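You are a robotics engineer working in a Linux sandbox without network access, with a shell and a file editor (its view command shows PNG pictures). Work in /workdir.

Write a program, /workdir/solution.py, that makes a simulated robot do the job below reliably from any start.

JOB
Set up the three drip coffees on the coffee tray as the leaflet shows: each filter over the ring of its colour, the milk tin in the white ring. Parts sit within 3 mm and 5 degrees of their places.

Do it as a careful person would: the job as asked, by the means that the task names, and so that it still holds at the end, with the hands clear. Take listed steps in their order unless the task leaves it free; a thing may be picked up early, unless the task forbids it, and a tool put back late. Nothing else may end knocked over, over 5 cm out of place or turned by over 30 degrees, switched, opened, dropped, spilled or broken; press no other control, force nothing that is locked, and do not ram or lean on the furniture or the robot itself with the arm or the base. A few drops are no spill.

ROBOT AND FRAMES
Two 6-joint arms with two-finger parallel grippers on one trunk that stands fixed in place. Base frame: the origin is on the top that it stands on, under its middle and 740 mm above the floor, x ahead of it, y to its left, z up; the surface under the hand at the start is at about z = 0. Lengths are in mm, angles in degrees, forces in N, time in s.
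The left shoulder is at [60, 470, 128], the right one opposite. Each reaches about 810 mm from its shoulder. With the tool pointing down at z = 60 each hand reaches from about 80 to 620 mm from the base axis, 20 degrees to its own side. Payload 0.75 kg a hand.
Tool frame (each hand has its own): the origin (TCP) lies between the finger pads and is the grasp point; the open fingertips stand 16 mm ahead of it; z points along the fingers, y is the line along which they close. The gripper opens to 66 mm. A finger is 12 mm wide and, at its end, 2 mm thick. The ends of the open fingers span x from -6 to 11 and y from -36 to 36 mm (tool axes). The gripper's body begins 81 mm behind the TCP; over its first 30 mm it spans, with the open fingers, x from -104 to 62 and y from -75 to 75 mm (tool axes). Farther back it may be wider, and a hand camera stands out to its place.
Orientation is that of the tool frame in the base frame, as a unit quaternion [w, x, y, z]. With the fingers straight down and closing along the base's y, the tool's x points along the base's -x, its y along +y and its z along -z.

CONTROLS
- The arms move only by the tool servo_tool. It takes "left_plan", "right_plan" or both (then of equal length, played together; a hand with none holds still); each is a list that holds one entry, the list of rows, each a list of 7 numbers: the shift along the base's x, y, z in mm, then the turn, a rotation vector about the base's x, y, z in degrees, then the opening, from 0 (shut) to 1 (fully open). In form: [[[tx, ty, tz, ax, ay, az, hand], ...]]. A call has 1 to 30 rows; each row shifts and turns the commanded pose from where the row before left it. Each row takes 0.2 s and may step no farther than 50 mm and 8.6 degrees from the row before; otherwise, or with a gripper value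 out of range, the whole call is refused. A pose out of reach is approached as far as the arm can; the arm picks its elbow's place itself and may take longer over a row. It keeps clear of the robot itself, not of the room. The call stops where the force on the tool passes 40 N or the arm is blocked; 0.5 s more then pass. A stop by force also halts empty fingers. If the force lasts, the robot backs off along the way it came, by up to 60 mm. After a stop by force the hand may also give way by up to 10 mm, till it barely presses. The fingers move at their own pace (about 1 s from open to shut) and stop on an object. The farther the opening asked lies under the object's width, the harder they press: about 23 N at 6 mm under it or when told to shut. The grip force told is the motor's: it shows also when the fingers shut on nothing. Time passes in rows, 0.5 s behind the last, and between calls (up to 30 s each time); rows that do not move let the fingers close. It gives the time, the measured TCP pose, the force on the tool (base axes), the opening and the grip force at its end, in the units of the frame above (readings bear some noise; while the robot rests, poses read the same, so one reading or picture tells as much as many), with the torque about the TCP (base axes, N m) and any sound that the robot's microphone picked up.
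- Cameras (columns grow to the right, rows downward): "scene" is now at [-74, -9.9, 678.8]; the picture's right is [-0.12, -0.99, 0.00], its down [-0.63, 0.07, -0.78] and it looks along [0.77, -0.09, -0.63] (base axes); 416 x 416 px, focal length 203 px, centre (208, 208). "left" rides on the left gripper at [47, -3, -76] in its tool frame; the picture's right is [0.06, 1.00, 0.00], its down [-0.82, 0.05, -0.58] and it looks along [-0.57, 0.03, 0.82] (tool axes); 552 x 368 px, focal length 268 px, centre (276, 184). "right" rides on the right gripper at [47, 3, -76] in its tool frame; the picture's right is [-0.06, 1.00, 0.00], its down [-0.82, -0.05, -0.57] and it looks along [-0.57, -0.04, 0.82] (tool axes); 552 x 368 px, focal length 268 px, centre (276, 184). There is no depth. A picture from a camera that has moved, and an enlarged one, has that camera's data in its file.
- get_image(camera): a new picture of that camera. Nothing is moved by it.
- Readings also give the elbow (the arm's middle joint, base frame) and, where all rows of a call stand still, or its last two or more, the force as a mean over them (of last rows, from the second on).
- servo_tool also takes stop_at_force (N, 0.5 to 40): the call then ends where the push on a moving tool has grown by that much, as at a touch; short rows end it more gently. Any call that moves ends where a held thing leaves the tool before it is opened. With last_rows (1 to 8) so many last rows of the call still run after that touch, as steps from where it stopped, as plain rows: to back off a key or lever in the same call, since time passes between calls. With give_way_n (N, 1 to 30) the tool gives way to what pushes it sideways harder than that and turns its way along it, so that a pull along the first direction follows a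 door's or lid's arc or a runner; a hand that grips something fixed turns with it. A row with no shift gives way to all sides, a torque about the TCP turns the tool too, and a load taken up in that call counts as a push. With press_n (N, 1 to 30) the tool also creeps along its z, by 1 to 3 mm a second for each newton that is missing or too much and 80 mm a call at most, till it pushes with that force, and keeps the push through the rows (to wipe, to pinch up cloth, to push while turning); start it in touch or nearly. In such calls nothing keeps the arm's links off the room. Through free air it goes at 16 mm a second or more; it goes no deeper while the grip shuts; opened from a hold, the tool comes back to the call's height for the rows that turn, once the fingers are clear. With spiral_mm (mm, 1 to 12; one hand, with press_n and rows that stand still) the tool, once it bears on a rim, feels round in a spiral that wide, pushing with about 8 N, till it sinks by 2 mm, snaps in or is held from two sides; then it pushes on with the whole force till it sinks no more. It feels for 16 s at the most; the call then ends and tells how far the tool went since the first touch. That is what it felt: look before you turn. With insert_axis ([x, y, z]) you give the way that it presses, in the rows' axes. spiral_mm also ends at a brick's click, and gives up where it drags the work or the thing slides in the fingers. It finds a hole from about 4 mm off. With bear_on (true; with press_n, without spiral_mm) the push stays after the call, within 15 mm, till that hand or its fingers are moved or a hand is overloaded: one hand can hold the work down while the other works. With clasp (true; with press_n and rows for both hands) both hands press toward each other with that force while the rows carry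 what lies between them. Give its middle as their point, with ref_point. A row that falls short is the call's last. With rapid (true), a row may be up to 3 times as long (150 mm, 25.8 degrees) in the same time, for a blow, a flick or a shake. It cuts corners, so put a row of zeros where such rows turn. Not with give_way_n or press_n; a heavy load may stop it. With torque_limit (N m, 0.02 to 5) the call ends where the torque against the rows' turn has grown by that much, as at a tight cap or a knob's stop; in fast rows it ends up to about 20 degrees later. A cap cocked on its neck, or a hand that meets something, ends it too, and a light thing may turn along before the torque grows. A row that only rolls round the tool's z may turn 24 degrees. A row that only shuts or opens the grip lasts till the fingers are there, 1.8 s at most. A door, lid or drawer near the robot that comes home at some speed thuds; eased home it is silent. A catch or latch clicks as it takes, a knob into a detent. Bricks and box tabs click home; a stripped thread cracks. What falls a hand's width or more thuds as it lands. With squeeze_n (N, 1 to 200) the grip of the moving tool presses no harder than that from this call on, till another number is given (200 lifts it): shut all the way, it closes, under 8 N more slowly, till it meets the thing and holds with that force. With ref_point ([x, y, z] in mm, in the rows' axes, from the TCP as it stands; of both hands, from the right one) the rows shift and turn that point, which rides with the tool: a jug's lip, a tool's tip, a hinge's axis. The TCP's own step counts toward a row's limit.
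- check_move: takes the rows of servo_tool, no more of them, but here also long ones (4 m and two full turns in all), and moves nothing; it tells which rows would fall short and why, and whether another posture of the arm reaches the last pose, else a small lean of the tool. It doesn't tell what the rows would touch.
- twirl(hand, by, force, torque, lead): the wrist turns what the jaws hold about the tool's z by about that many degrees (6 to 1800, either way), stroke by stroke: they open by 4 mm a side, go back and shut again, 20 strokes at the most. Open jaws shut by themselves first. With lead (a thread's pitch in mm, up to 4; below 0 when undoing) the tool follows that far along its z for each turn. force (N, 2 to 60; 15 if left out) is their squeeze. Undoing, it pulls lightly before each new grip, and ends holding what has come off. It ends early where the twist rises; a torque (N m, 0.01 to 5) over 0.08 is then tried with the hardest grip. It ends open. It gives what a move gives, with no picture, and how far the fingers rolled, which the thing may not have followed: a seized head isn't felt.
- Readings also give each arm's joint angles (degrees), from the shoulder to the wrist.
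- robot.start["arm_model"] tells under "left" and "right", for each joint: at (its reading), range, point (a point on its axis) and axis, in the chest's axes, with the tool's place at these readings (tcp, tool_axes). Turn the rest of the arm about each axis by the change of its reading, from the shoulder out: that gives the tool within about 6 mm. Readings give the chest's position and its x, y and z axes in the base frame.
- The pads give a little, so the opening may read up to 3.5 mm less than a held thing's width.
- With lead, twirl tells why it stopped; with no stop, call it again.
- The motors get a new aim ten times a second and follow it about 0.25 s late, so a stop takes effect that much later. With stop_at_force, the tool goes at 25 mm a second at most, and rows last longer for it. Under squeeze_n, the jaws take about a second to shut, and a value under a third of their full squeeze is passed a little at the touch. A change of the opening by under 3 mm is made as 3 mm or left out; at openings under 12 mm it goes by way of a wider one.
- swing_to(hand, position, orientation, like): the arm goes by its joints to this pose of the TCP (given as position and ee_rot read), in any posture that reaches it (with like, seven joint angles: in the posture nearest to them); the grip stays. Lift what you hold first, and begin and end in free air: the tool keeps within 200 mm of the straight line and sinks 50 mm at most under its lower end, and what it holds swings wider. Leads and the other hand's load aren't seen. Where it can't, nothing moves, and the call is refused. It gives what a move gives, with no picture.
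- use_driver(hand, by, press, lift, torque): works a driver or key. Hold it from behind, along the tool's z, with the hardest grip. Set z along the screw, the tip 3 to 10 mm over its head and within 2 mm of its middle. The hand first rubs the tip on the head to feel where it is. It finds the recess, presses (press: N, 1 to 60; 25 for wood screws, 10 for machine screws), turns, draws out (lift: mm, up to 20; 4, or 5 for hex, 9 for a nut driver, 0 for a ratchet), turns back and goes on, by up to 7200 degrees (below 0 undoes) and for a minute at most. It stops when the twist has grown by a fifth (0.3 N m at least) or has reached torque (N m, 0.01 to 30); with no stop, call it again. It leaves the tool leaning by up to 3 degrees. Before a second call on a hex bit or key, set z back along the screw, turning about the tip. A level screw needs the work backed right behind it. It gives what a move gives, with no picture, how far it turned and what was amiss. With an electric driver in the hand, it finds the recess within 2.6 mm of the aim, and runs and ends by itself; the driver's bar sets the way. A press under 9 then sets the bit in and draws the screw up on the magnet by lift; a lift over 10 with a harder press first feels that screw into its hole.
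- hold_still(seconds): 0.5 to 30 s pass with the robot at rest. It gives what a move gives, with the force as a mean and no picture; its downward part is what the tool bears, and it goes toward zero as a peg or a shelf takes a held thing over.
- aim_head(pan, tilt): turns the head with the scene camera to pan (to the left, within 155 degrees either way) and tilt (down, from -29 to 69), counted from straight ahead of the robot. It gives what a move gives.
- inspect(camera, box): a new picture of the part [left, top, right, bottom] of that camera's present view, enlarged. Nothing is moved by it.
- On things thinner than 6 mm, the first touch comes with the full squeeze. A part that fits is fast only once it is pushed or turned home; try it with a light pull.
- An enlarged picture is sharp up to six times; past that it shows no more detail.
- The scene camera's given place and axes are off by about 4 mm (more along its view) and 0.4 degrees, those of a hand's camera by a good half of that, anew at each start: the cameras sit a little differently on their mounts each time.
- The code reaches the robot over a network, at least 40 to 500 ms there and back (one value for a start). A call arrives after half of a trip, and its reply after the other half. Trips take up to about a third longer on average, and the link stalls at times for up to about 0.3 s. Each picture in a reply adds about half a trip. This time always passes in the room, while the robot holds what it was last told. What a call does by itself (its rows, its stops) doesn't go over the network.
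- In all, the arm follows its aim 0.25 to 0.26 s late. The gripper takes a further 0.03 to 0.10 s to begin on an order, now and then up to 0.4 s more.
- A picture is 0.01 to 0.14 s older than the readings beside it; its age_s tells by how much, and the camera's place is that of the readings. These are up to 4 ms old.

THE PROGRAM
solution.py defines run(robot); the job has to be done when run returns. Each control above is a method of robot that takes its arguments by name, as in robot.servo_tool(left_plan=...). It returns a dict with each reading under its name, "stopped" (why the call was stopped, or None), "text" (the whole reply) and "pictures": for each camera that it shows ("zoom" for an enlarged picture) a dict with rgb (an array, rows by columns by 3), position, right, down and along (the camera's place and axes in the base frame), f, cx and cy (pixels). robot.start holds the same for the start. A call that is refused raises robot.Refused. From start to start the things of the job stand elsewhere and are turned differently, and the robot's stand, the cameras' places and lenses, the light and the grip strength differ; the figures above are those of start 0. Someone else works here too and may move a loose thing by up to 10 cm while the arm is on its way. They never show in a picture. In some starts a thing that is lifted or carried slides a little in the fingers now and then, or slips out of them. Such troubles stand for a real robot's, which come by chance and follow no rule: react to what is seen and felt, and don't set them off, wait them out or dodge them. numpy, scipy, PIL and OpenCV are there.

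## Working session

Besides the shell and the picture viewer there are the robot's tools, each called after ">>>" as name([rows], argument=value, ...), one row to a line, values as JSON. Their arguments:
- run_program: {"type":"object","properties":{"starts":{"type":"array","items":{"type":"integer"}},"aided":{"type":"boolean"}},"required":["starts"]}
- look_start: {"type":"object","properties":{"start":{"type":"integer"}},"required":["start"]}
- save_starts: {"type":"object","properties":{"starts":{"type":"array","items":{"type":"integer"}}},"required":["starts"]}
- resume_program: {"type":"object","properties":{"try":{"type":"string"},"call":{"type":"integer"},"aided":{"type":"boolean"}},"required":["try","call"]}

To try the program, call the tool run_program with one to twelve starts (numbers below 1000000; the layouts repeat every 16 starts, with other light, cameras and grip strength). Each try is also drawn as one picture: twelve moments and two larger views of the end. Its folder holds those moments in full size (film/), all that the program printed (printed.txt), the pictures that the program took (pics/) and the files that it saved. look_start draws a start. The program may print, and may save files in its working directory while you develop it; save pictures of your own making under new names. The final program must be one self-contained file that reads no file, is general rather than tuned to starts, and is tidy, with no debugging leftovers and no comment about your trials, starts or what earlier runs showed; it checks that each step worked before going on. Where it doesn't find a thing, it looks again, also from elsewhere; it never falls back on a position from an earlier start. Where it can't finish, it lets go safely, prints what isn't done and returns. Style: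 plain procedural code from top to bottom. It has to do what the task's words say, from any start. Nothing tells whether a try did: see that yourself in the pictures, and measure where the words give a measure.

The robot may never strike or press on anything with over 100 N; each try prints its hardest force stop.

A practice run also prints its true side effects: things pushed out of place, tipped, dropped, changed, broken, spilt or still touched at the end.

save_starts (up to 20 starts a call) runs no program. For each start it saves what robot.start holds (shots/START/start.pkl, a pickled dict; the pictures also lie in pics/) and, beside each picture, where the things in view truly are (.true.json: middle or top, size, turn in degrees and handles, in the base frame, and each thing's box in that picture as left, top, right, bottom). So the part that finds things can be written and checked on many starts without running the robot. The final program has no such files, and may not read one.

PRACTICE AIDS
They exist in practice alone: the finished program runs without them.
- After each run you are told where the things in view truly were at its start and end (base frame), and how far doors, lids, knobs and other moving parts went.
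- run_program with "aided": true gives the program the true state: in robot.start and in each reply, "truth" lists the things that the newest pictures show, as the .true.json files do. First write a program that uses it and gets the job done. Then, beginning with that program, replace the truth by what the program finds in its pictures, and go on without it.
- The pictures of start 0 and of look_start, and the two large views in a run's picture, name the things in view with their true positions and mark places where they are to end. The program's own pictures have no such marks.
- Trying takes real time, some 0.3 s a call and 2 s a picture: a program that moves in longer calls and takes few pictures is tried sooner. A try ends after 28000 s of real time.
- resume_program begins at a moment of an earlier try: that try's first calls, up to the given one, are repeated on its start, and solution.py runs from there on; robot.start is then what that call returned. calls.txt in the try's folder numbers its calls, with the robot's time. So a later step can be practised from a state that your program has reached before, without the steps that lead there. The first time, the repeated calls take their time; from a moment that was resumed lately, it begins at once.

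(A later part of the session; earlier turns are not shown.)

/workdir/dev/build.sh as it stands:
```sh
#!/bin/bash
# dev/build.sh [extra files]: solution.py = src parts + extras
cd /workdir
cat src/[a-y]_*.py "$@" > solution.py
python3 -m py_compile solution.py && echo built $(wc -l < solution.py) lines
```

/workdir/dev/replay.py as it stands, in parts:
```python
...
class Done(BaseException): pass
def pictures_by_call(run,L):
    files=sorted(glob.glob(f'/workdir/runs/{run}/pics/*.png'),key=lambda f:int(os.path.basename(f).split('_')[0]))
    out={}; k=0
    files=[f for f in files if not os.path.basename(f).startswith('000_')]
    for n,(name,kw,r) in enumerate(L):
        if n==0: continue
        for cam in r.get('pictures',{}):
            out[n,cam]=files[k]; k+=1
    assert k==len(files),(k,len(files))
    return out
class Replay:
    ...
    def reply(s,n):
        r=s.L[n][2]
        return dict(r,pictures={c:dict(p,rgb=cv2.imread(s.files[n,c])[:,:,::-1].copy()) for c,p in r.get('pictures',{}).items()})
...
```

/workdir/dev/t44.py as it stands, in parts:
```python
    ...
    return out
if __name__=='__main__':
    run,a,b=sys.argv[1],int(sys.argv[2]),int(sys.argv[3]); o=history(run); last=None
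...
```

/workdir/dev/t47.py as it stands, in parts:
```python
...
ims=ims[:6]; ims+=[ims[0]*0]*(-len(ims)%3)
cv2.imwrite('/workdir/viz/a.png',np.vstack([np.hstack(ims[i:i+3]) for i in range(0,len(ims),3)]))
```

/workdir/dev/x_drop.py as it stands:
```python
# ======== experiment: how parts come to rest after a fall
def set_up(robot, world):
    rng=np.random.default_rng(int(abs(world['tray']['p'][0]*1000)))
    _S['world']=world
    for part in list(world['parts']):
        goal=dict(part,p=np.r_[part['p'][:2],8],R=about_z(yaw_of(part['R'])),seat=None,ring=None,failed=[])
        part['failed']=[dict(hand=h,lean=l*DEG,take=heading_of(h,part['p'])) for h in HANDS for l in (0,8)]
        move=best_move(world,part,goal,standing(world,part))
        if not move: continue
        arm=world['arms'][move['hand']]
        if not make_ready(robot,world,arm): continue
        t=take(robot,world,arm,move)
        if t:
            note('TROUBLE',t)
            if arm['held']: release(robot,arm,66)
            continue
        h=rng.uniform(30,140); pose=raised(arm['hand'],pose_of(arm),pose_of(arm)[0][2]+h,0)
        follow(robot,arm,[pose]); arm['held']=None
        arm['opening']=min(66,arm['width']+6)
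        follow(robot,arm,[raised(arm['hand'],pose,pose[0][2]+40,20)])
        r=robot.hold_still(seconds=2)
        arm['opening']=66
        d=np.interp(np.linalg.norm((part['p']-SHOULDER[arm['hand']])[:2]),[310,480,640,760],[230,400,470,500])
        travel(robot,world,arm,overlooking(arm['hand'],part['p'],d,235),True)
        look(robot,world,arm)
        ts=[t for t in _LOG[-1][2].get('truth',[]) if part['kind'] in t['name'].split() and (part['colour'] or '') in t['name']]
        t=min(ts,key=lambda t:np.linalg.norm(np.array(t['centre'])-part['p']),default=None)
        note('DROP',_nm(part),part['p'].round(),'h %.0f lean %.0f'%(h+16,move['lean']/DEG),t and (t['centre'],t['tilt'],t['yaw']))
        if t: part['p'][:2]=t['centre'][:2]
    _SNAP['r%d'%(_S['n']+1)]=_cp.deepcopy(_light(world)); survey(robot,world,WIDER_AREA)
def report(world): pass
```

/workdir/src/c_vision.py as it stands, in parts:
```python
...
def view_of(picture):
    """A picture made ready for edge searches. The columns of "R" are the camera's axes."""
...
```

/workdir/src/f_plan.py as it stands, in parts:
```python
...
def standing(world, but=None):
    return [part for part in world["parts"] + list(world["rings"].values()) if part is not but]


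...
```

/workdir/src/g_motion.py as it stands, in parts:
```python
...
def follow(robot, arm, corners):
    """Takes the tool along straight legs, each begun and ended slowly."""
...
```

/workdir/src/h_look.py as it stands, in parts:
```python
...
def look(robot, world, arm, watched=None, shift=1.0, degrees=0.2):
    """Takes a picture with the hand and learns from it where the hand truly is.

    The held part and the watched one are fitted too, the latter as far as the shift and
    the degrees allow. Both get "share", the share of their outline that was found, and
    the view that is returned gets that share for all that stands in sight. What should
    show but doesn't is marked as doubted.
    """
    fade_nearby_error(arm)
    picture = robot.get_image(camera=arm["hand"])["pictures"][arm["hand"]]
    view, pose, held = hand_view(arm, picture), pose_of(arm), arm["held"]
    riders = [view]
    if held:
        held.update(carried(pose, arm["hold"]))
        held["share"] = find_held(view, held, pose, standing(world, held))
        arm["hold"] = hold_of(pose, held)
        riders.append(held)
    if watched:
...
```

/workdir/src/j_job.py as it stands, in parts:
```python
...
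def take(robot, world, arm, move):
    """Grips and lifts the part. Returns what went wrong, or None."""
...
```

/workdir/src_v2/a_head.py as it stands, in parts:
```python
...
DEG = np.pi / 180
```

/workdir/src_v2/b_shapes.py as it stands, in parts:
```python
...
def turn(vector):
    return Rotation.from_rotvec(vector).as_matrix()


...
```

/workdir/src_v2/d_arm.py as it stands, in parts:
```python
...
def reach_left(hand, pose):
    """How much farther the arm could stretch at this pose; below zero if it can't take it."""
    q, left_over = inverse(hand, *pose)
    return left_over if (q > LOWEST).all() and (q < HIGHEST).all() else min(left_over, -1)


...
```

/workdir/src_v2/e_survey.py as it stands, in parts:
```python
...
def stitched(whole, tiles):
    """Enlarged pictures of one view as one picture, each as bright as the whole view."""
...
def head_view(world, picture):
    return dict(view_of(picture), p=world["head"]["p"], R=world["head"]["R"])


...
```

>>> run_program(starts=[3,5,9,10], aided=true)

```text
start 3: the program ran to its end; ended at 270 s after 126 calls; force stops 0; side effects: none; picture: runs/018_start3/film.png
truly, at the start (base frame, mm): coffee tray middle [482.0, -20.0, 21.0], turned 90.0 degrees; small drip glass middle [458.0, -447.0, 40.0], turned -160.0 degrees; red drip plate middle [462.0, -307.0, 17.0], turned 85.0 degrees; red filter chamber middle [628.0, 148.0, 39.0], turned 130.0 degrees; coffee press disc middle [552.0, -188.0, 24.0], turned -23.0 degrees; red filter lid middle [649.0, 21.0, 23.0], turned -75.0 degrees; small drip glass middle [369.0, -280.0, 48.0], turned -101.0 degrees; gold drip plate middle [502.0, 139.0, 17.0], turned 90.0 degrees; gold filter chamber middle [397.0, -179.0, 39.0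], turned 180.0 degrees; coffee press disc middle [594.0, -275.0, 24.0], turned 144.0 degrees; small drip glass middle [403.0, 211.0, 48.0], turned 3.0 degrees; teal drip plate middle [644.0, -110.0, 17.0], turned 95.0 degrees; teal filter chamber middle [533.0, -436.0, 36.0], turned -94.0 degrees; coffee press disc middle [646.0, 304.0, 24.0], turned -59.0 degrees; teal filter lid middle [502.0, 237.0, 23.0], turned 90.0 degrees; small milk tin middle [331.0, 344.0, 32.0], turned 76.0 degrees
truly, at the end (base frame, mm): coffee tray middle [482.0, -20.0, 21.0], turned 90.0 degrees; small drip glass middle [458.0, -447.0, 40.0], turned -160.0 degrees; red drip plate middle [462.0, -307.0, 17.0], turned 85.0 degrees; red filter chamber middle [628.0, 148.0, 39.0], turned 130.0 degrees; coffee press disc middle [520.0, -170.0, 22.0], turned 135.0 degrees; red filter lid middle [649.0, 21.0, 23.0], turned -75.0 degrees; small drip glass middle [369.0, -280.0, 48.0], turned -101.0 degrees; gold drip plate middle [502.0, 139.0, 17.0], turned 90.0 degrees; gold filter chamber middle [397.0, -179.0, 39.0], turned 180.0 degrees; coffee press disc middle [594.0, -275.0, 24.0], turned 144.0 degrees; gold filter lid middle [638.0, -447.0, 15.0], turned 106.0 degrees; small drip glass middle [403.0, 211.0, 48.0], turned 3.0 degrees; teal drip plate middle [644.0, -110.0, 17.0], turned 95.0 degrees; teal filter chamber middle [533.0, -436.0, 36.0], turned -94.0 degrees; coffee press disc middle [646.0, 304.0, 24.0], turned -59.0 degrees; teal filter lid middle [502.0, 237.0, 23.0], turned 90.0 degrees

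start 5: the program ran to its end; ended at 335 s after 162 calls; force stops 0; side effects: none; picture: runs/018_start5/film.png
truly, at the start (base frame, mm): coffee tray middle [482.0, -20.0, 21.0], turned 90.0 degrees; small drip glass middle [371.0, -386.0, 48.0], turned 62.0 degrees; red drip plate middle [502.0, -277.0, 17.0], turned 90.0 degrees; red filter chamber middle [397.0, 139.0, 39.0], turned 180.0 degrees; coffee press disc middle [502.0, -179.0, 24.0], turned 90.0 degrees; red filter lid middle [655.0, 161.0, 23.0], turned 114.0 degrees; small drip glass middle [371.0, -280.0, 48.0], turned 4.0 degrees; gold drip plate middle [502.0, 139.0, 17.0], turned 90.0 degrees; gold filter chamber middle [397.0, -179.0, 39.0], turned 180.0 degrees; coffee press disc middle [624.0, -311.0, 24.0], turned 175.0 degrees; gold filter lid middle [647.0, -417.0, 23.0], turned 73.0 degrees; small drip glass middle [566.0, 358.0, 48.0], turned -13.0 degrees; teal drip plate middle [649.0, -184.0, 17.0], turned 102.0 degrees; teal filter chamber middle [506.0, -405.0, 39.0], turned 134.0 degrees; coffee press disc middle [633.0, 266.0, 24.0], turned -179.0 degrees; teal filter lid middle [323.0, 267.0, 19.0], turned 16.0 degrees
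truly, at the end (base frame, mm): coffee tray middle [482.0, -20.0, 21.0], turned 90.0 degrees; small drip glass middle [371.0, -386.0, 48.0], turned 62.0 degrees; red drip plate middle [502.0, -277.0, 17.0], turned 90.0 degrees; red filter chamber middle [398.0, 140.0, 39.0], turned -180.0 degrees; coffee press disc middle [500.0, -180.0, 24.0], turned 88.0 degrees; red filter lid middle [658.0, 158.0, 23.0], turned 115.0 degrees; small drip glass middle [371.0, -280.0, 48.0], turned 4.0 degrees; gold drip plate middle [502.0, 139.0, 17.0], turned 90.0 degrees; gold filter chamber middle [397.0, -180.0, 39.0], turned -178.0 degrees; coffee press disc middle [624.0, -311.0, 24.0], turned 175.0 degrees; gold filter lid middle [648.0, -417.0, 23.0], turned 72.0 degrees; small drip glass middle [566.0, 358.0, 48.0], turned -13.0 degrees; teal drip plate middle [649.0, -184.0, 17.0], turned 102.0 degrees; teal filter chamber middle [506.0, -405.0, 39.0], turned 134.0 degrees; coffee press disc middle [633.0, 266.0, 24.0], turned -179.0 degrees; teal filter lid middle [286.0, 269.0, 15.0], turned 11.0 degrees

start 9: the program ran to its end; ended at 258 s after 119 calls; force stops 0; side effects: none; picture: runs/018_start9/film.png
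truly, at the start (base frame, mm): coffee tray middle [482.0, -20.0, 21.0], turned 90.0 degrees; small drip glass middle [368.0, -454.0, 40.0], turned 47.0 degrees; red drip plate middle [482.0, -293.0, 17.0], turned 9.0 degrees; red filter chamber middle [400.0, 201.0, 39.0], turned 49.0 degrees; coffee press disc middle [680.0, -86.0, 20.0], turned 65.0 degrees; red filter lid middle [672.0, 66.0, 20.0], turned 70.0 degrees; small drip glass middle [387.0, -336.0, 48.0], turned 0.0 degrees; gold drip plate middle [502.0, 139.0, 17.0], turned 90.0 degrees; gold filter chamber middle [397.0, -179.0, 39.0], turned 180.0 degrees; coffee press disc middle [607.0, -277.0, 24.0], turned 90.0 degrees; gold filter lid middle [607.0, -375.0, 23.0], turned 90.0 degrees; small drip glass middle [558.0, 365.0, 48.0], turned -20.0 degrees; teal drip plate middle [607.0, -179.0, 17.0], turned 90.0 degrees; teal filter chamber middle [485.0, -416.0, 39.0], turned -169.0 degrees; coffee press disc middle [607.0, 237.0, 24.0], turned 90.0 degrees; teal filter lid middle [529.0, 250.0, 23.0], turned 148.0 degrees
truly, at the end (base frame, mm): coffee tray middle [482.0, -20.0, 21.0], turned 90.0 degrees; small drip glass middle [368.0, -454.0, 40.0], turned 47.0 degrees; red drip plate middle [482.0, -293.0, 17.0], turned 9.0 degrees; red filter chamber middle [400.0, 201.0, 39.0], turned 49.0 degrees; coffee press disc middle [680.0, -86.0, 20.0], turned 65.0 degrees; red filter lid middle [672.0, 66.0, 20.0], turned 70.0 degrees; small drip glass middle [387.0, -336.0, 48.0], turned 0.0 degrees; gold drip plate middle [502.0, 139.0, 17.0], turned 90.0 degrees; gold filter chamber middle [397.0, -183.0, 39.0], turned -179.0 degrees; coffee press disc middle [608.0, -280.0, 24.0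], turned 88.0 degrees; gold filter lid middle [607.0, -375.0, 23.0], turned 90.0 degrees; small drip glass middle [558.0, 365.0, 48.0], turned -20.0 degrees; teal drip plate middle [607.0, -179.0, 17.0], turned 90.0 degrees; teal filter chamber middle [485.0, -416.0, 39.0], turned -169.0 degrees; coffee press disc middle [606.0, 234.0, 24.0], turned 93.0 degrees; teal filter lid middle [529.0, 250.0, 23.0], turned 148.0 degrees

start 10: the program ran to its end; ended at 274 s after 121 calls; force stops 0; side effects: none; picture: runs/018_start10/film.png
truly, at the start (base frame, mm): coffee tray middle [482.0, -70.0, 21.0], turned 90.0 degrees; small drip glass middle [397.0, -425.0, 48.0], turned 90.0 degrees; red drip plate middle [512.0, -334.0, 17.0], turned 105.0 degrees; red filter chamber middle [397.0, 89.0, 39.0], turned 180.0 degrees; coffee press disc middle [673.0, -154.0, 22.0], turned 115.0 degrees; red filter lid middle [653.0, 45.0, 23.0], turned 4.0 degrees; small drip glass middle [397.0, -327.0, 48.0], turned 90.0 degrees; gold drip plate middle [502.0, 89.0, 17.0], turned 90.0 degrees; gold filter chamber middle [396.0, -254.0, 39.0], turned 175.0 degrees; coffee press disc middle [626.0, -390.0, 24.0], turned 61.0 degrees; gold filter lid middle [591.0, -499.0, 15.0], turned 49.0 degrees; small drip glass middle [317.0, 259.0, 44.0], turned 48.0 degrees; teal drip plate middle [628.0, -293.0, 17.0], turned 170.0 degrees; teal filter chamber middle [480.0, -468.0, 39.0], turned 105.0 degrees; coffee press disc middle [417.0, 204.0, 24.0], turned -4.0 degrees; teal filter lid middle [502.0, 187.0, 23.0], turned 90.0 degrees
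truly, at the end (base frame, mm): coffee tray middle [482.0, -70.0, 21.0], turned 90.0 degrees; small drip glass middle [397.0, -425.0, 48.0], turned 90.0 degrees; red drip plate middle [512.0, -334.0, 17.0], turned 105.0 degrees; red filter chamber middle [397.0, 87.0, 39.0], turned -179.0 degrees; red filter lid middle [653.0, 45.0, 23.0], turned 4.0 degrees; small drip glass middle [397.0, -327.0, 48.0], turned 90.0 degrees; gold drip plate middle [502.0, 89.0, 17.0], turned 90.0 degrees; gold filter chamber middle [451.0, -237.0, 39.0], turned 174.0 degrees; coffee press disc middle [639.0, -374.0, 22.0], turned -131.0 degrees; gold filter lid middle [591.0, -499.0, 15.0], turned 49.0 degrees; small drip glass middle [317.0, 259.0, 44.0], turned 48.0 degrees; teal drip plate middle [628.0, -293.0, 17.0], turned 170.0 degrees; teal filter chamber middle [480.0, -468.0, 39.0], turned 105.0 degrees; coffee press disc middle [415.0, 203.0, 24.0], turned -6.0 degrees; teal filter lid middle [502.0, 187.0, 23.0], turned 90.0 degrees; small milk tin middle [601.0, 279.0, 34.0], turned 137.0 degrees
```

```bash
cd /workdir && grep -hE "DROP|TROUBLE|CRASH|Error|END" -A0 runs/018_*/notes.txt | cut -c1-200; cat runs/018_start3/printed.txt | tail; tail -30 runs/018_start3/notes.txt | cut -c1-200
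```

```text
 20 TROUBLE it isn't where it was
--
 41 DROP disc: [413. 206.  24.] h 80 lean 0 ([415.0, 203.0, 24.0], 0, -6.0)
--
 57 DROP disc: [ 626. -390.   24.] h 155 lean 14 ([639.0, -374.0, 22.0], 122, -131.0)
--
 73 DROP chamber:red [395.  91.  24.] h 112 lean 28 ([397.0, 87.0, 39.0], 0, -179.0)
--
 77 TROUBLE things have moved
--
 79 TROUBLE things have moved
--
 83 TROUBLE things have moved
--
 85 TROUBLE things have moved
--
 87 TROUBLE things have moved
--
 90 TROUBLE things have moved
--
 92 TROUBLE things have moved
--
 96 TROUBLE things have moved
--
101 TROUBLE things have moved
--
103 TROUBLE things have moved
--
106 TROUBLE things have moved
--
109 TROUBLE things have moved
121 END cpu 26
--
 38 DROP lid:gold [ 638. -427.   23.] h 79 lean 14 ([638.0, -447.0, 15.0], 2, 106.0)
--
 52 DROP disc: [ 550. -189.   26.] h 148 lean 14 ([520.0, -170.0, 22.0], 122, 135.0)
--
 54 TROUBLE things have moved
--
 56 TROUBLE things have moved
--
 64 TROUBLE things have moved
--
 68 TROUBLE things have moved
--
 71 TROUBLE things have moved
--
 75 TROUBLE things have moved
--
 79 TROUBLE things have moved
--
 83 TROUBLE things have moved
--
 88 TROUBLE things have moved
--
 93 TROUBLE things have moved
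--
 97 TROUBLE things have moved
--
100 TROUBLE things have moved
--
103 TROUBLE things have moved
--
106 TROUBLE things have moved
126 END cpu 24
--
 34 DROP lid:gold [ 650. -415.   25.] h 71 lean 19 ([648.0, -417.0, 23.0], 0, 72.0)
--
 55 DROP lid:teal [325. 270.  20.] h 75 lean 0 ([286.0, 269.0, 15.0], 0, 11.0)
--
 73 DROP disc: [ 502. -178.   25.] h 102 lean 0 ([500.0, -180.0, 24.0], 0, 88.0)
--
 90 DROP lid:red [655. 162.  25.] h 109 lean 32 ([658.0, 158.0, 23.0], 0, 115.0)
--
105 DROP chamber:red [397. 141.  23.] h 153 lean 28 ([398.0, 140.0, 39.0], 0, -180.0)
--
122 DROP chamber:gold [ 398. -179.    8.] h 80 lean 24 ([397.0, -180.0, 39.0], 0, -178.0)
--
124 TROUBLE things have moved
--
128 TROUBLE things have moved
--
133 TROUBLE things have moved
--
135 TROUBLE things have moved
--
137 TROUBLE things have moved
--
140 TROUBLE things have moved
--
143 TROUBLE things have moved
--
145 TROUBLE things have moved
--
148 TROUBLE things have moved
--
150 TROUBLE things have moved
162 END cpu 25
--
 34 DROP disc: [ 616. -273.   26.] h 47 lean 19 ([608.0, -280.0, 24.0], 0, 88.0)
--
 49 DROP chamber:gold [ 403. -177.   22.] h 90 lean 28 ([397.0, -183.0, 39.0], 0, -179.0)
--
 71 DROP disc: [609. 243.  28.] h 83 lean 19 ([606.0, 234.0, 24.0], 0, 93.0)
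--
 73 TROUBLE things have moved
--
 75 TROUBLE things have moved
--
 79 TROUBLE things have moved
--
 81 TROUBLE things have moved
--
 83 TROUBLE things have moved
--
 85 TROUBLE things have moved
--
 88 TROUBLE things have moved
--
 91 TROUBLE things have moved
--
 95 TROUBLE things have moved
--
 97 TROUBLE things have moved
--
101 TROUBLE things have moved
--
104 TROUBLE things have moved
--
107 TROUBLE things have moved
119 END cpu 24
 79 TROUBLE things have moved
 83    look f0.83 d[0.  0.1 0.3] [-0.2 -0.  -0. ] plate 0.85 [0.1 0.2 0.3] [-0.1 -0.  -0. ]
 83 DOUBT lid:gold [ 638.  -447.    23.2]
 83 DOUBT disc: [ 520. -170.   26.]
 83 TROUBLE things have moved
 88    look f0.78 d[ 0.  0. -0.] [ 0. -0.  0.] plate 0.84 [-0.1  0.1 -0.1] [-0.  0.  0.]
 88 DOUBT lid:gold [ 638.  -447.    23.2]
 88 DOUBT disc: [ 520. -170.   26.]
 88 TROUBLE things have moved
 93    look f0.78 d[ 0.3  0.  -0.2] [ 0.1 -0.   0. ] lid 0.79 [-0.2 -0.1  0.5] [-0.  0. -0.]
 93 DOUBT lid:gold [ 638.  -447.    23.2]
 93 DOUBT disc: [ 520. -170.   26.]
 93 TROUBLE things have moved
 97    look f0.72 d[-0.1  0.   0.2] [-0.   0.1  0. ] glass 0.75 [-0.1 -0.  -0.1] [ 0.  -0.1  0. ]
 97 DOUBT lid:gold [ 638.  -447.    23.2]
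 97 DOUBT disc: [ 520. -170.   26.]
 97 TROUBLE things have moved
100    look f0.81 d[-0.3 -0.4  0. ] [0.  0.1 0. ] lid 0.88 [-0.3 -0.1  0.2] [-0. -0.  0.]
100 DOUBT lid:gold [ 638.  -447.    23.2]
100 DOUBT disc: [ 520. -170.   26.]
100 TROUBLE things have moved
103    look f0.79 d[-0.  -0.1 -0.1] [-0.1  0.  -0. ] glass 0.72 [-0.   0.1 -0.2] [ 0. -0. -0.]
103 DOUBT lid:gold [ 638.  -447.    23.2]
103 DOUBT disc: [ 520. -170.   26.]
103 TROUBLE things have moved
106    look f0.81 d[ 0.3  0.3 -0.1] [-0.  0.  0.] glass 0.73 [ 0.1  0.1 -0.1] [0.  0.1 0. ]
106 DOUBT lid:gold [ 638.  -447.    23.2]
106 DOUBT disc: [ 520. -170.   26.]
106 TROUBLE things have moved
126 END cpu 24
```

```bash
cd /workdir && python3 - <<'E'
s=open('dev/x_drop.py').read()
s=s.replace("        if not move: continue\n","        if not move: continue\n        for p in standing(world): p.pop('doubted',None)\n")
s=s.replace("""        follow(robot,arm,[pose]); arm['held']=None
""","""        tip=rng.uniform(10,45)*DEG*rng.choice([-1,1]); p2=(pose[0],turn(pose[1][:,1]*tip)@pose[1])
        if reach_left(arm['hand'],p2)<5: tip=-tip; p2=(pose[0],turn(pose[1][:,1]*tip)@pose[1])
        if reach_left(arm['hand'],p2)<5: tip=0; p2=pose
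        follow(robot,arm,[pose,p2]); arm['held']=None; pose=p2
""")
s=s.replace("h=rng.uniform(30,140)","h=rng.uniform(50,140)")
s=s.replace("'h %.0f lean %.0f'%(h+16,move['lean']/DEG)","'h %.0f lean %.0f tip %.0f'%(h+16,move['lean']/DEG,tip/DEG)")
s=s.replace("        if t: part['p'][:2]=t['centre'][:2]\n","        if t: part['p']=np.r_[t['centre'][:2],8.]; part['R']=np.eye(3)\n")
s=s.replace("""        t=take(robot,world,arm,move)
""","""        t=take(robot,world,arm,move)
""")
s=s.replace("def set_up(","""_look2=look
def look(robot,world,*a,**k):
    v=_look2(robot,world,*a,**k)
    for p in standing(world): p.pop('doubted',None)
    return v
def set_up(""")
open('dev/x_drop.py','w').write(s)
E
dev/build.sh dev/x_log.py dev/x_drop.py
```

```text
built 2219 lines
```

>>> run_program(starts=[3,5,9], aided=true)

```text
start 3: the program ran to its end; ended at 558 s after 293 calls; force stops 0; side effects: ph cup red on the floor; ph tin was dropped, not set down; ph glass0 was dropped, not set down; ph cup red was dropped, not set down; ph cup teal was dropped, not set down; picture: runs/019_start3/film.png
truly, at the start (base frame, mm): coffee tray middle [482.0, -20.0, 21.0], turned 90.0 degrees; small drip glass middle [458.0, -447.0, 40.0], turned -160.0 degrees; red drip plate middle [462.0, -307.0, 17.0], turned 85.0 degrees; red filter chamber middle [628.0, 148.0, 39.0], turned 130.0 degrees; coffee press disc middle [552.0, -188.0, 24.0], turned -23.0 degrees; red filter lid middle [649.0, 21.0, 23.0], turned -75.0 degrees; small drip glass middle [369.0, -280.0, 48.0], turned -101.0 degrees; gold drip plate middle [502.0, 139.0, 17.0], turned 90.0 degrees; gold filter chamber middle [397.0, -179.0, 39.0], turned 180.0 degrees; coffee press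 disc middle [594.0, -275.0, 24.0], turned 144.0 degrees; small drip glass middle [403.0, 211.0, 48.0], turned 3.0 degrees; teal drip plate middle [644.0, -110.0, 17.0], turned 95.0 degrees; teal filter chamber middle [533.0, -436.0, 36.0], turned -94.0 degrees; coffee press disc middle [646.0, 304.0, 24.0], turned -59.0 degrees; teal filter lid middle [502.0, 237.0, 23.0], turned 90.0 degrees; small milk tin middle [331.0, 344.0, 32.0], turned 76.0 degrees
truly, at the end (base frame, mm): coffee tray middle [482.0, -20.0, 21.0], turned 90.0 degrees; small drip glass middle [262.0, -401.0, 27.0], turned 125.0 degrees; red drip plate middle [464.0, -313.0, 17.0], turned 85.0 degrees; coffee press disc middle [526.0, -210.0, 24.0], turned -44.0 degrees; red filter lid middle [636.0, 28.0, 23.0], turned -74.0 degrees; small drip glass middle [354.0, -334.0, 48.0], turned -100.0 degrees; gold drip plate middle [499.0, 129.0, 17.0], turned 88.0 degrees; gold filter chamber middle [362.0, -209.0, 39.0], turned -174.0 degrees; coffee press disc middle [598.0, -278.0, 24.0], turned 140.0 degrees; gold filter lid middle [639.0, -429.0, 20.0], turned 115.0 degrees; small drip glass middle [385.0, 295.0, 35.0], turned 9.0 degrees; teal drip plate middle [639.0, -116.0, 17.0], turned 93.0 degrees; teal filter chamber middle [650.0, -488.0, 29.0], turned -111.0 degrees; coffee press disc middle [658.0, 291.0, 24.0], turned -50.0 degrees; teal filter lid middle [539.0, 250.0, 23.0], turned 92.0 degrees; small milk tin middle [252.0, 442.0, 28.0], turned 45.0 degrees

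start 5: the program ran to its end; ended at 607 s after 300 calls; force stops 0; side effects: ph lid red on the floor; ph lid gold on the floor; ph press2 on the floor; picture: runs/019_start5/film.png
truly, at the start (base frame, mm): coffee tray middle [482.0, -20.0, 21.0], turned 90.0 degrees; small drip glass middle [371.0, -386.0, 48.0], turned 62.0 degrees; red drip plate middle [502.0, -277.0, 17.0], turned 90.0 degrees; red filter chamber middle [397.0, 139.0, 39.0], turned 180.0 degrees; coffee press disc middle [502.0, -179.0, 24.0], turned 90.0 degrees; red filter lid middle [655.0, 161.0, 23.0], turned 114.0 degrees; small drip glass middle [371.0, -280.0, 48.0], turned 4.0 degrees; gold drip plate middle [502.0, 139.0, 17.0], turned 90.0 degrees; gold filter chamber middle [397.0, -179.0, 39.0], turned 180.0 degrees; coffee press disc middle [624.0, -311.0, 24.0], turned 175.0 degrees; gold filter lid middle [647.0, -417.0, 23.0], turned 73.0 degrees; small drip glass middle [566.0, 358.0, 48.0], turned -13.0 degrees; teal drip plate middle [649.0, -184.0, 17.0], turned 102.0 degrees; teal filter chamber middle [506.0, -405.0, 39.0], turned 134.0 degrees; coffee press disc middle [633.0, 266.0, 24.0], turned -179.0 degrees; teal filter lid middle [323.0, 267.0, 19.0], turned 16.0 degrees
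truly, at the end (base frame, mm): coffee tray middle [482.0, -20.0, 21.0], turned 90.0 degrees; small drip glass middle [217.0, -388.0, 27.0], turned 88.0 degrees; red drip plate middle [515.0, -284.0, 17.0], turned 91.0 degrees; red filter chamber middle [413.0, 130.0, 39.0], turned 174.0 degrees; coffee press disc middle [547.0, -195.0, 24.0], turned 88.0 degrees; small drip glass middle [212.0, -495.0, 26.0], turned -144.0 degrees; gold drip plate middle [488.0, 111.0, 20.0], turned 83.0 degrees; gold filter chamber middle [496.0, -171.0, 36.0], turned -81.0 degrees; coffee press disc middle [629.0, -313.0, 24.0], turned 176.0 degrees; small drip glass middle [611.0, 273.0, 35.0], turned 27.0 degrees; teal drip plate middle [648.0, -184.0, 17.0], turned 104.0 degrees; teal filter chamber middle [600.0, -440.0, 32.0], turned -41.0 degrees; teal filter lid middle [302.0, 173.0, 15.0], turned 65.0 degrees; small milk tin middle [482.0, 268.0, 33.0], turned -73.0 degrees; orange t-shirt middle [313.0, 508.0, 32.0], its own corners (two of the hem, then the upper outer ends) [[317.0, 429.0, 1.0], [309.0, 501.0, 1.0], [411.0, 557.0, 1.0], [236.0, 453.0, 1.0]], the middle of its top edge [336.0, 592.0, 5.0], 20% lying open

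start 9: the program ran to its end; ended at 552 s after 279 calls; force stops 0; side effects: ph press0 on the floor; picture: runs/019_start9/film.png
truly, at the start (base frame, mm): coffee tray middle [482.0, -20.0, 21.0], turned 90.0 degrees; small drip glass middle [368.0, -454.0, 40.0], turned 47.0 degrees; red drip plate middle [482.0, -293.0, 17.0], turned 9.0 degrees; red filter chamber middle [400.0, 201.0, 39.0], turned 49.0 degrees; coffee press disc middle [680.0, -86.0, 20.0], turned 65.0 degrees; red filter lid middle [672.0, 66.0, 20.0], turned 70.0 degrees; small drip glass middle [387.0, -336.0, 48.0], turned 0.0 degrees; gold drip plate middle [502.0, 139.0, 17.0], turned 90.0 degrees; gold filter chamber middle [397.0, -179.0, 39.0], turned 180.0 degrees; coffee press disc middle [607.0, -277.0, 24.0], turned 90.0 degrees; gold filter lid middle [607.0, -375.0, 23.0], turned 90.0 degrees; small drip glass middle [558.0, 365.0, 48.0], turned -20.0 degrees; teal drip plate middle [607.0, -179.0, 17.0], turned 90.0 degrees; teal filter chamber middle [485.0, -416.0, 39.0], turned -169.0 degrees; coffee press disc middle [607.0, 237.0, 24.0], turned 90.0 degrees; teal filter lid middle [529.0, 250.0, 23.0], turned 148.0 degrees
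truly, at the end (base frame, mm): coffee tray middle [482.0, -20.0, 21.0], turned 90.0 degrees; small drip glass middle [208.0, -425.0, 27.0], turned 83.0 degrees; red drip plate middle [481.0, -312.0, 17.0], turned 14.0 degrees; red filter chamber middle [311.0, 248.0, 29.0], turned 48.0 degrees; red filter lid middle [658.0, 69.0, 23.0], turned 70.0 degrees; small drip glass middle [315.0, -205.0, 27.0], turned 0.0 degrees; gold drip plate middle [502.0, 124.0, 17.0], turned 89.0 degrees; gold filter chamber middle [461.0, -206.0, 39.0], turned 163.0 degrees; coffee press disc middle [632.0, -286.0, 24.0], turned 88.0 degrees; gold filter lid middle [610.0, -371.0, 23.0], turned 88.0 degrees; small drip glass middle [604.0, 273.0, 35.0], turned 25.0 degrees; teal drip plate middle [606.0, -174.0, 17.0], turned 87.0 degrees; teal filter chamber middle [552.0, -529.0, 32.0], turned -114.0 degrees; coffee press disc middle [629.0, 199.0, 24.0], turned 92.0 degrees; teal filter lid middle [533.0, 212.0, 23.0], turned 149.0 degrees; small milk tin middle [427.0, 330.0, 33.0], turned 111.0 degrees
```

```bash
cd /workdir && grep -hE "DROP|TROUBLE|CRASH|Error" runs/019_*/notes.txt | cut -c1-200; cd dev; cat > t49.py <<'E'
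from lib import *
from replay import *
import copy
def last_survey(run):
    R=Replay(run); k=[k for k in R.S if isinstance(k,str)][-1]; w=copy.deepcopy(R.S[k]); 
    n=max(n for n,(name,kw,r) in enumerate(R.L) if name=='get_image' and kw['camera']=='scene')
    whole=R.reply(n)['pictures']['scene']; tiles=[]; m=n+1
    while m<len(R.L) and R.L[m][0]=='inspect': tiles.append(R.reply(m)['pictures']['zoom']); m+=1
    w['head']=dict(view_of(whole),p=R.H['p'],R=R.H['R'])
    truth={ (t['name'],tuple(t['centre'])):t for k in range(n,m) for t in R.L[k][2].get('truth',[])}
    return R,w,head_view(w,stitched(whole,tiles)),list(truth.values())
if __name__=='__main__':
    ims=[]
    for run in sys.argv[1:]:
        R,w,view,truth=last_survey(run); ims.append(view['rgb'][60:,100:2000,::-1]); print(view['rgb'].shape,view['f'])
        print([(t['name'],t['centre'],t['tilt']) for t in truth if t['tilt']>25])
    W=min(i.shape[1] for i in ims); cv2.imwrite('/workdir/viz/a.png',np.vstack([i[:,:W] for i in ims]))
E
OMP_NUM_THREADS=1 python3 t49.py 019_start5 019_start9
```

```text
 35 DROP disc: [ 593. -278.   26.] h 151 lean 14 tip -11 ([598.0, -278.0, 24.0], 0, 140.0)
 51 DROP disc: [ 551. -191.   25.] h 101 lean 14 tip -29 ([579.0, -192.0, 24.0], 0, -24.0)
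 67 DROP chamber:gold [ 394. -183.   25.] h 104 lean 24 tip 36 ([362.0, -209.0, 39.0], 0, -174.0)
 90 DROP chamber:red [627. 144.  25.] h 131 lean 32 tip -17 ([1507.0, 15.0, -708.0], 71, 90.0)
106 DROP chamber:teal [ 532. -430.   23.] h 107 lean 14 tip -34 ([650.0, -488.0, 29.0], 90, -111.0)
125 DROP disc: [644. 302.  25.] h 119 lean 24 tip -14 ([658.0, 291.0, 24.0], 0, -50.0)
141 DROP tin: [331. 343.  22.] h 122 lean 0 tip 35 None
157 DROP plate:red [ 460. -311.   24.] h 87 lean 0 tip -10 ([464.0, -313.0, 17.0], 0, 85.0)
174 DROP plate:gold [497. 137.  27.] h 86 lean 8 tip -26 ([499.0, 129.0, 17.0], 0, 88.0)
192 DROP plate:teal [ 642. -113.   25.] h 143 lean 36 tip 0 ([639.0, -116.0, 17.0], 0, 93.0)
210 DROP lid:red [647.  20.  27.] h 152 lean 52 tip 0 ([636.0, 28.0, 23.0], 0, -74.0)
225 DROP lid:teal [498. 238.  25.] h 111 lean 0 tip -37 ([539.0, 250.0, 23.0], 0, 92.0)
241 DROP glass: [ 456. -449.   15.] h 94 lean 0 tip 33 ([369.0, -280.0, 48.0], 0, -101.0)
256 DROP glass: [ 366. -282.   22.] h 96 lean 14 tip 41 ([354.0, -334.0, 48.0], 0, -100.0)
273 DROP glass: [399. 212.  27.] h 95 lean 0 tip 11 ([385.0, 295.0, 35.0], 87, 9.0)
 35 DROP lid:gold [ 649. -417.   21.] h 121 lean 19 tip -21 ([637.0, -391.0, -725.0], 0, 98.0)
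 56 DROP lid:teal [325. 267.  19.] h 156 lean 0 tip -39 ([302.0, 173.0, 15.0], 139, 65.0)
 73 DROP disc: [ 502. -181.   25.] h 119 lean 0 tip -35 ([547.0, -195.0, 24.0], 0, 88.0)
 90 DROP lid:red [656. 162.  25.] h 135 lean 32 tip -28 ([3956.0, -2430.0, -725.0], 139, -117.0)
105 DROP chamber:red [397. 141.  23.] h 68 lean 28 tip -18 ([453.0, 106.0, 40.0], 70, 167.0)
122 DROP chamber:gold [ 398. -180.   24.] h 101 lean 24 tip -21 ([489.0, -160.0, 39.0], 80, -93.0)
138 DROP plate:red [ 501. -277.   24.] h 149 lean 0 tip -34 ([515.0, -284.0, 17.0], 0, 91.0)
157 DROP disc: [633. 269.  26.] h 97 lean 19 tip -40 ([547.0, -195.0, 24.0], 0, 88.0)
178 DROP plate:teal [ 649. -183.   23.] h 85 lean 28 tip 0 ([648.0, -184.0, 17.0], 0, 104.0)
193 DROP disc: [ 624. -312.   25.] h 91 lean 19 tip -12 ([629.0, -313.0, 24.0], 0, 176.0)
208 DROP chamber:teal [ 506. -406.   23.] h 71 lean 28 tip 19 ([600.0, -440.0, 32.0], 71, -41.0)
224 DROP tin: [411. 248.  23.] h 141 lean 0 tip -23 None
239 DROP plate:gold [502. 140.  27.] h 76 lean 24 tip -38 ([488.0, 111.0, 20.0], 9, 83.0)
255 DROP glass: [565. 360.  27.] h 82 lean 0 tip -24 ([611.0, 273.0, 35.0], 87, 27.0)
272 DROP glass: [ 371. -280.   23.] h 111 lean 0 tip 40 ([370.0, -386.0, 48.0], 0, 62.0)
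288 DROP glass: [ 368. -386.   22.] h 119 lean 24 tip 20 ([217.0, -388.0, 27.0], 87, 88.0)
 33 DROP disc: [ 615. -273.   25.] h 155 lean 19 tip -22 ([632.0, -286.0, 24.0], 0, 88.0)
 35 TROUBLE it isn't where it was
 58 DROP disc: [609. 243.  27.] h 67 lean 19 tip -39 ([629.0, 199.0, 24.0], 0, 92.0)
 73 DROP chamber:red [403. 208.  24.] h 116 lean 24 tip 35 ([311.0, 248.0, 29.0], 90, 48.0)
 88 DROP tin: [362. 308.  22.] h 81 lean 0 tip -22 None
106 DROP disc: [683. -80.  23.] h 111 lean 60 tip 0 ([632.0, -286.0, 24.0], 0, 88.0)
123 DROP plate:red [ 487. -289.   25.] h 81 lean 0 tip 38 ([470.0, -315.0, 17.0], 0, 13.0)
138 DROP plate:teal [ 613. -173.   25.] h 150 lean 24 tip -16 ([606.0, -174.0, 17.0], 0, 87.0)
153 DROP chamber:teal [ 492. -412.   23.] h 69 lean 28 tip -12 ([381.0, -510.0, 32.0], 71, 157.0)
169 DROP lid:teal [529. 256.  27.] h 115 lean 0 tip -30 ([533.0, 212.0, 23.0], 0, 149.0)
185 DROP lid:gold [ 615. -369.   23.] h 93 lean 8 tip -11 ([610.0, -371.0, 23.0], 0, 88.0)
202 DROP plate:gold [505. 145.  27.] h 132 lean 8 tip -30 ([502.0, 124.0, 17.0], 0, 89.0)
219 DROP lid:red [674.  71.  24.] h 146 lean 60 tip -11 ([658.0, 69.0, 23.0], 0, 70.0)
235 DROP glass: [ 377. -450.   14.] h 88 lean 8 tip -36 ([387.0, -336.0, 48.0], 0, 0.0)
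251 DROP glass: [556. 371.  25.] h 108 lean 0 tip -24 ([604.0, 273.0, 35.0], 87, 25.0)
267 DROP glass: [ 391. -335.   20.] h 69 lean 28 tip -17 ([315.0, -205.0, 27.0], 87, 0.0)
(766, 1955, 3) 1026.8Traceback (most recent call last):
  File "/workdir/dev/t49.py", line 16, in <module>
    print([(t['name'],t['centre'],t['tilt']) for t in truth if t['tilt']>25])
                                                               ~^^^^^^^^
KeyError: 'tilt'
```

View /workdir/viz/a.png

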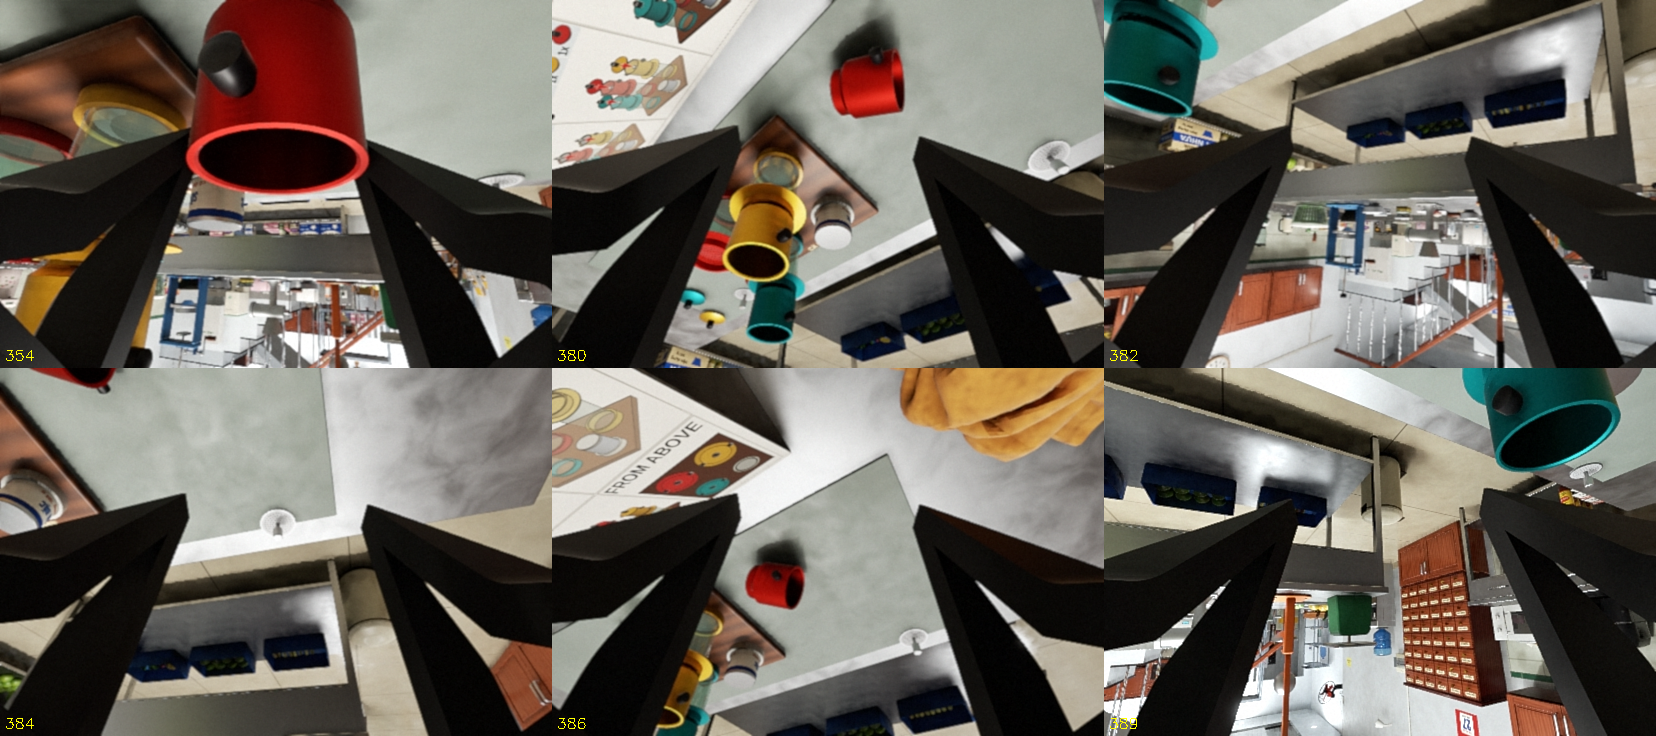

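```bash
cd /workdir/dev; sed -i "s/for t in truth if t\['tilt'\]>25/for t in truth if t.get('tilt',0)>25/; s/\[60:,100:2000,::-1\]/[60:,60:1900,::-1]/" t49.py; OMP_NUM_THREADS=1 python3 t49.py 019_start5 019_start9
```

```text
(766, 1955, 3) 1026.8
[('small drip glass', [217.0, -388.0, 27.0], 87), ('small drip glass', [212.0, -495.0, 26.0], 87), ('gold filter chamber', [496.0, -171.0, 36.0], 90), ('small drip glass', [611.0, 273.0, 35.0], 87), ('teal filter chamber', [600.0, -440.0, 32.0], 71), ('teal filter lid', [302.0, 173.0, 15.0], 139), ('small milk tin', [482.0, 268.0, 33.0], 90)]
(778, 1990, 3) 1044.1
[('small drip glass', [208.0, -425.0, 27.0], 87), ('red filter chamber', [311.0, 248.0, 29.0], 90), ('small drip glass', [315.0, -205.0, 27.0], 87), ('small drip glass', [604.0, 273.0, 35.0], 87), ('teal filter chamber', [552.0, -529.0, 32.0], 71), ('small milk tin', [427.0, 330.0, 33.0], 90)]
```

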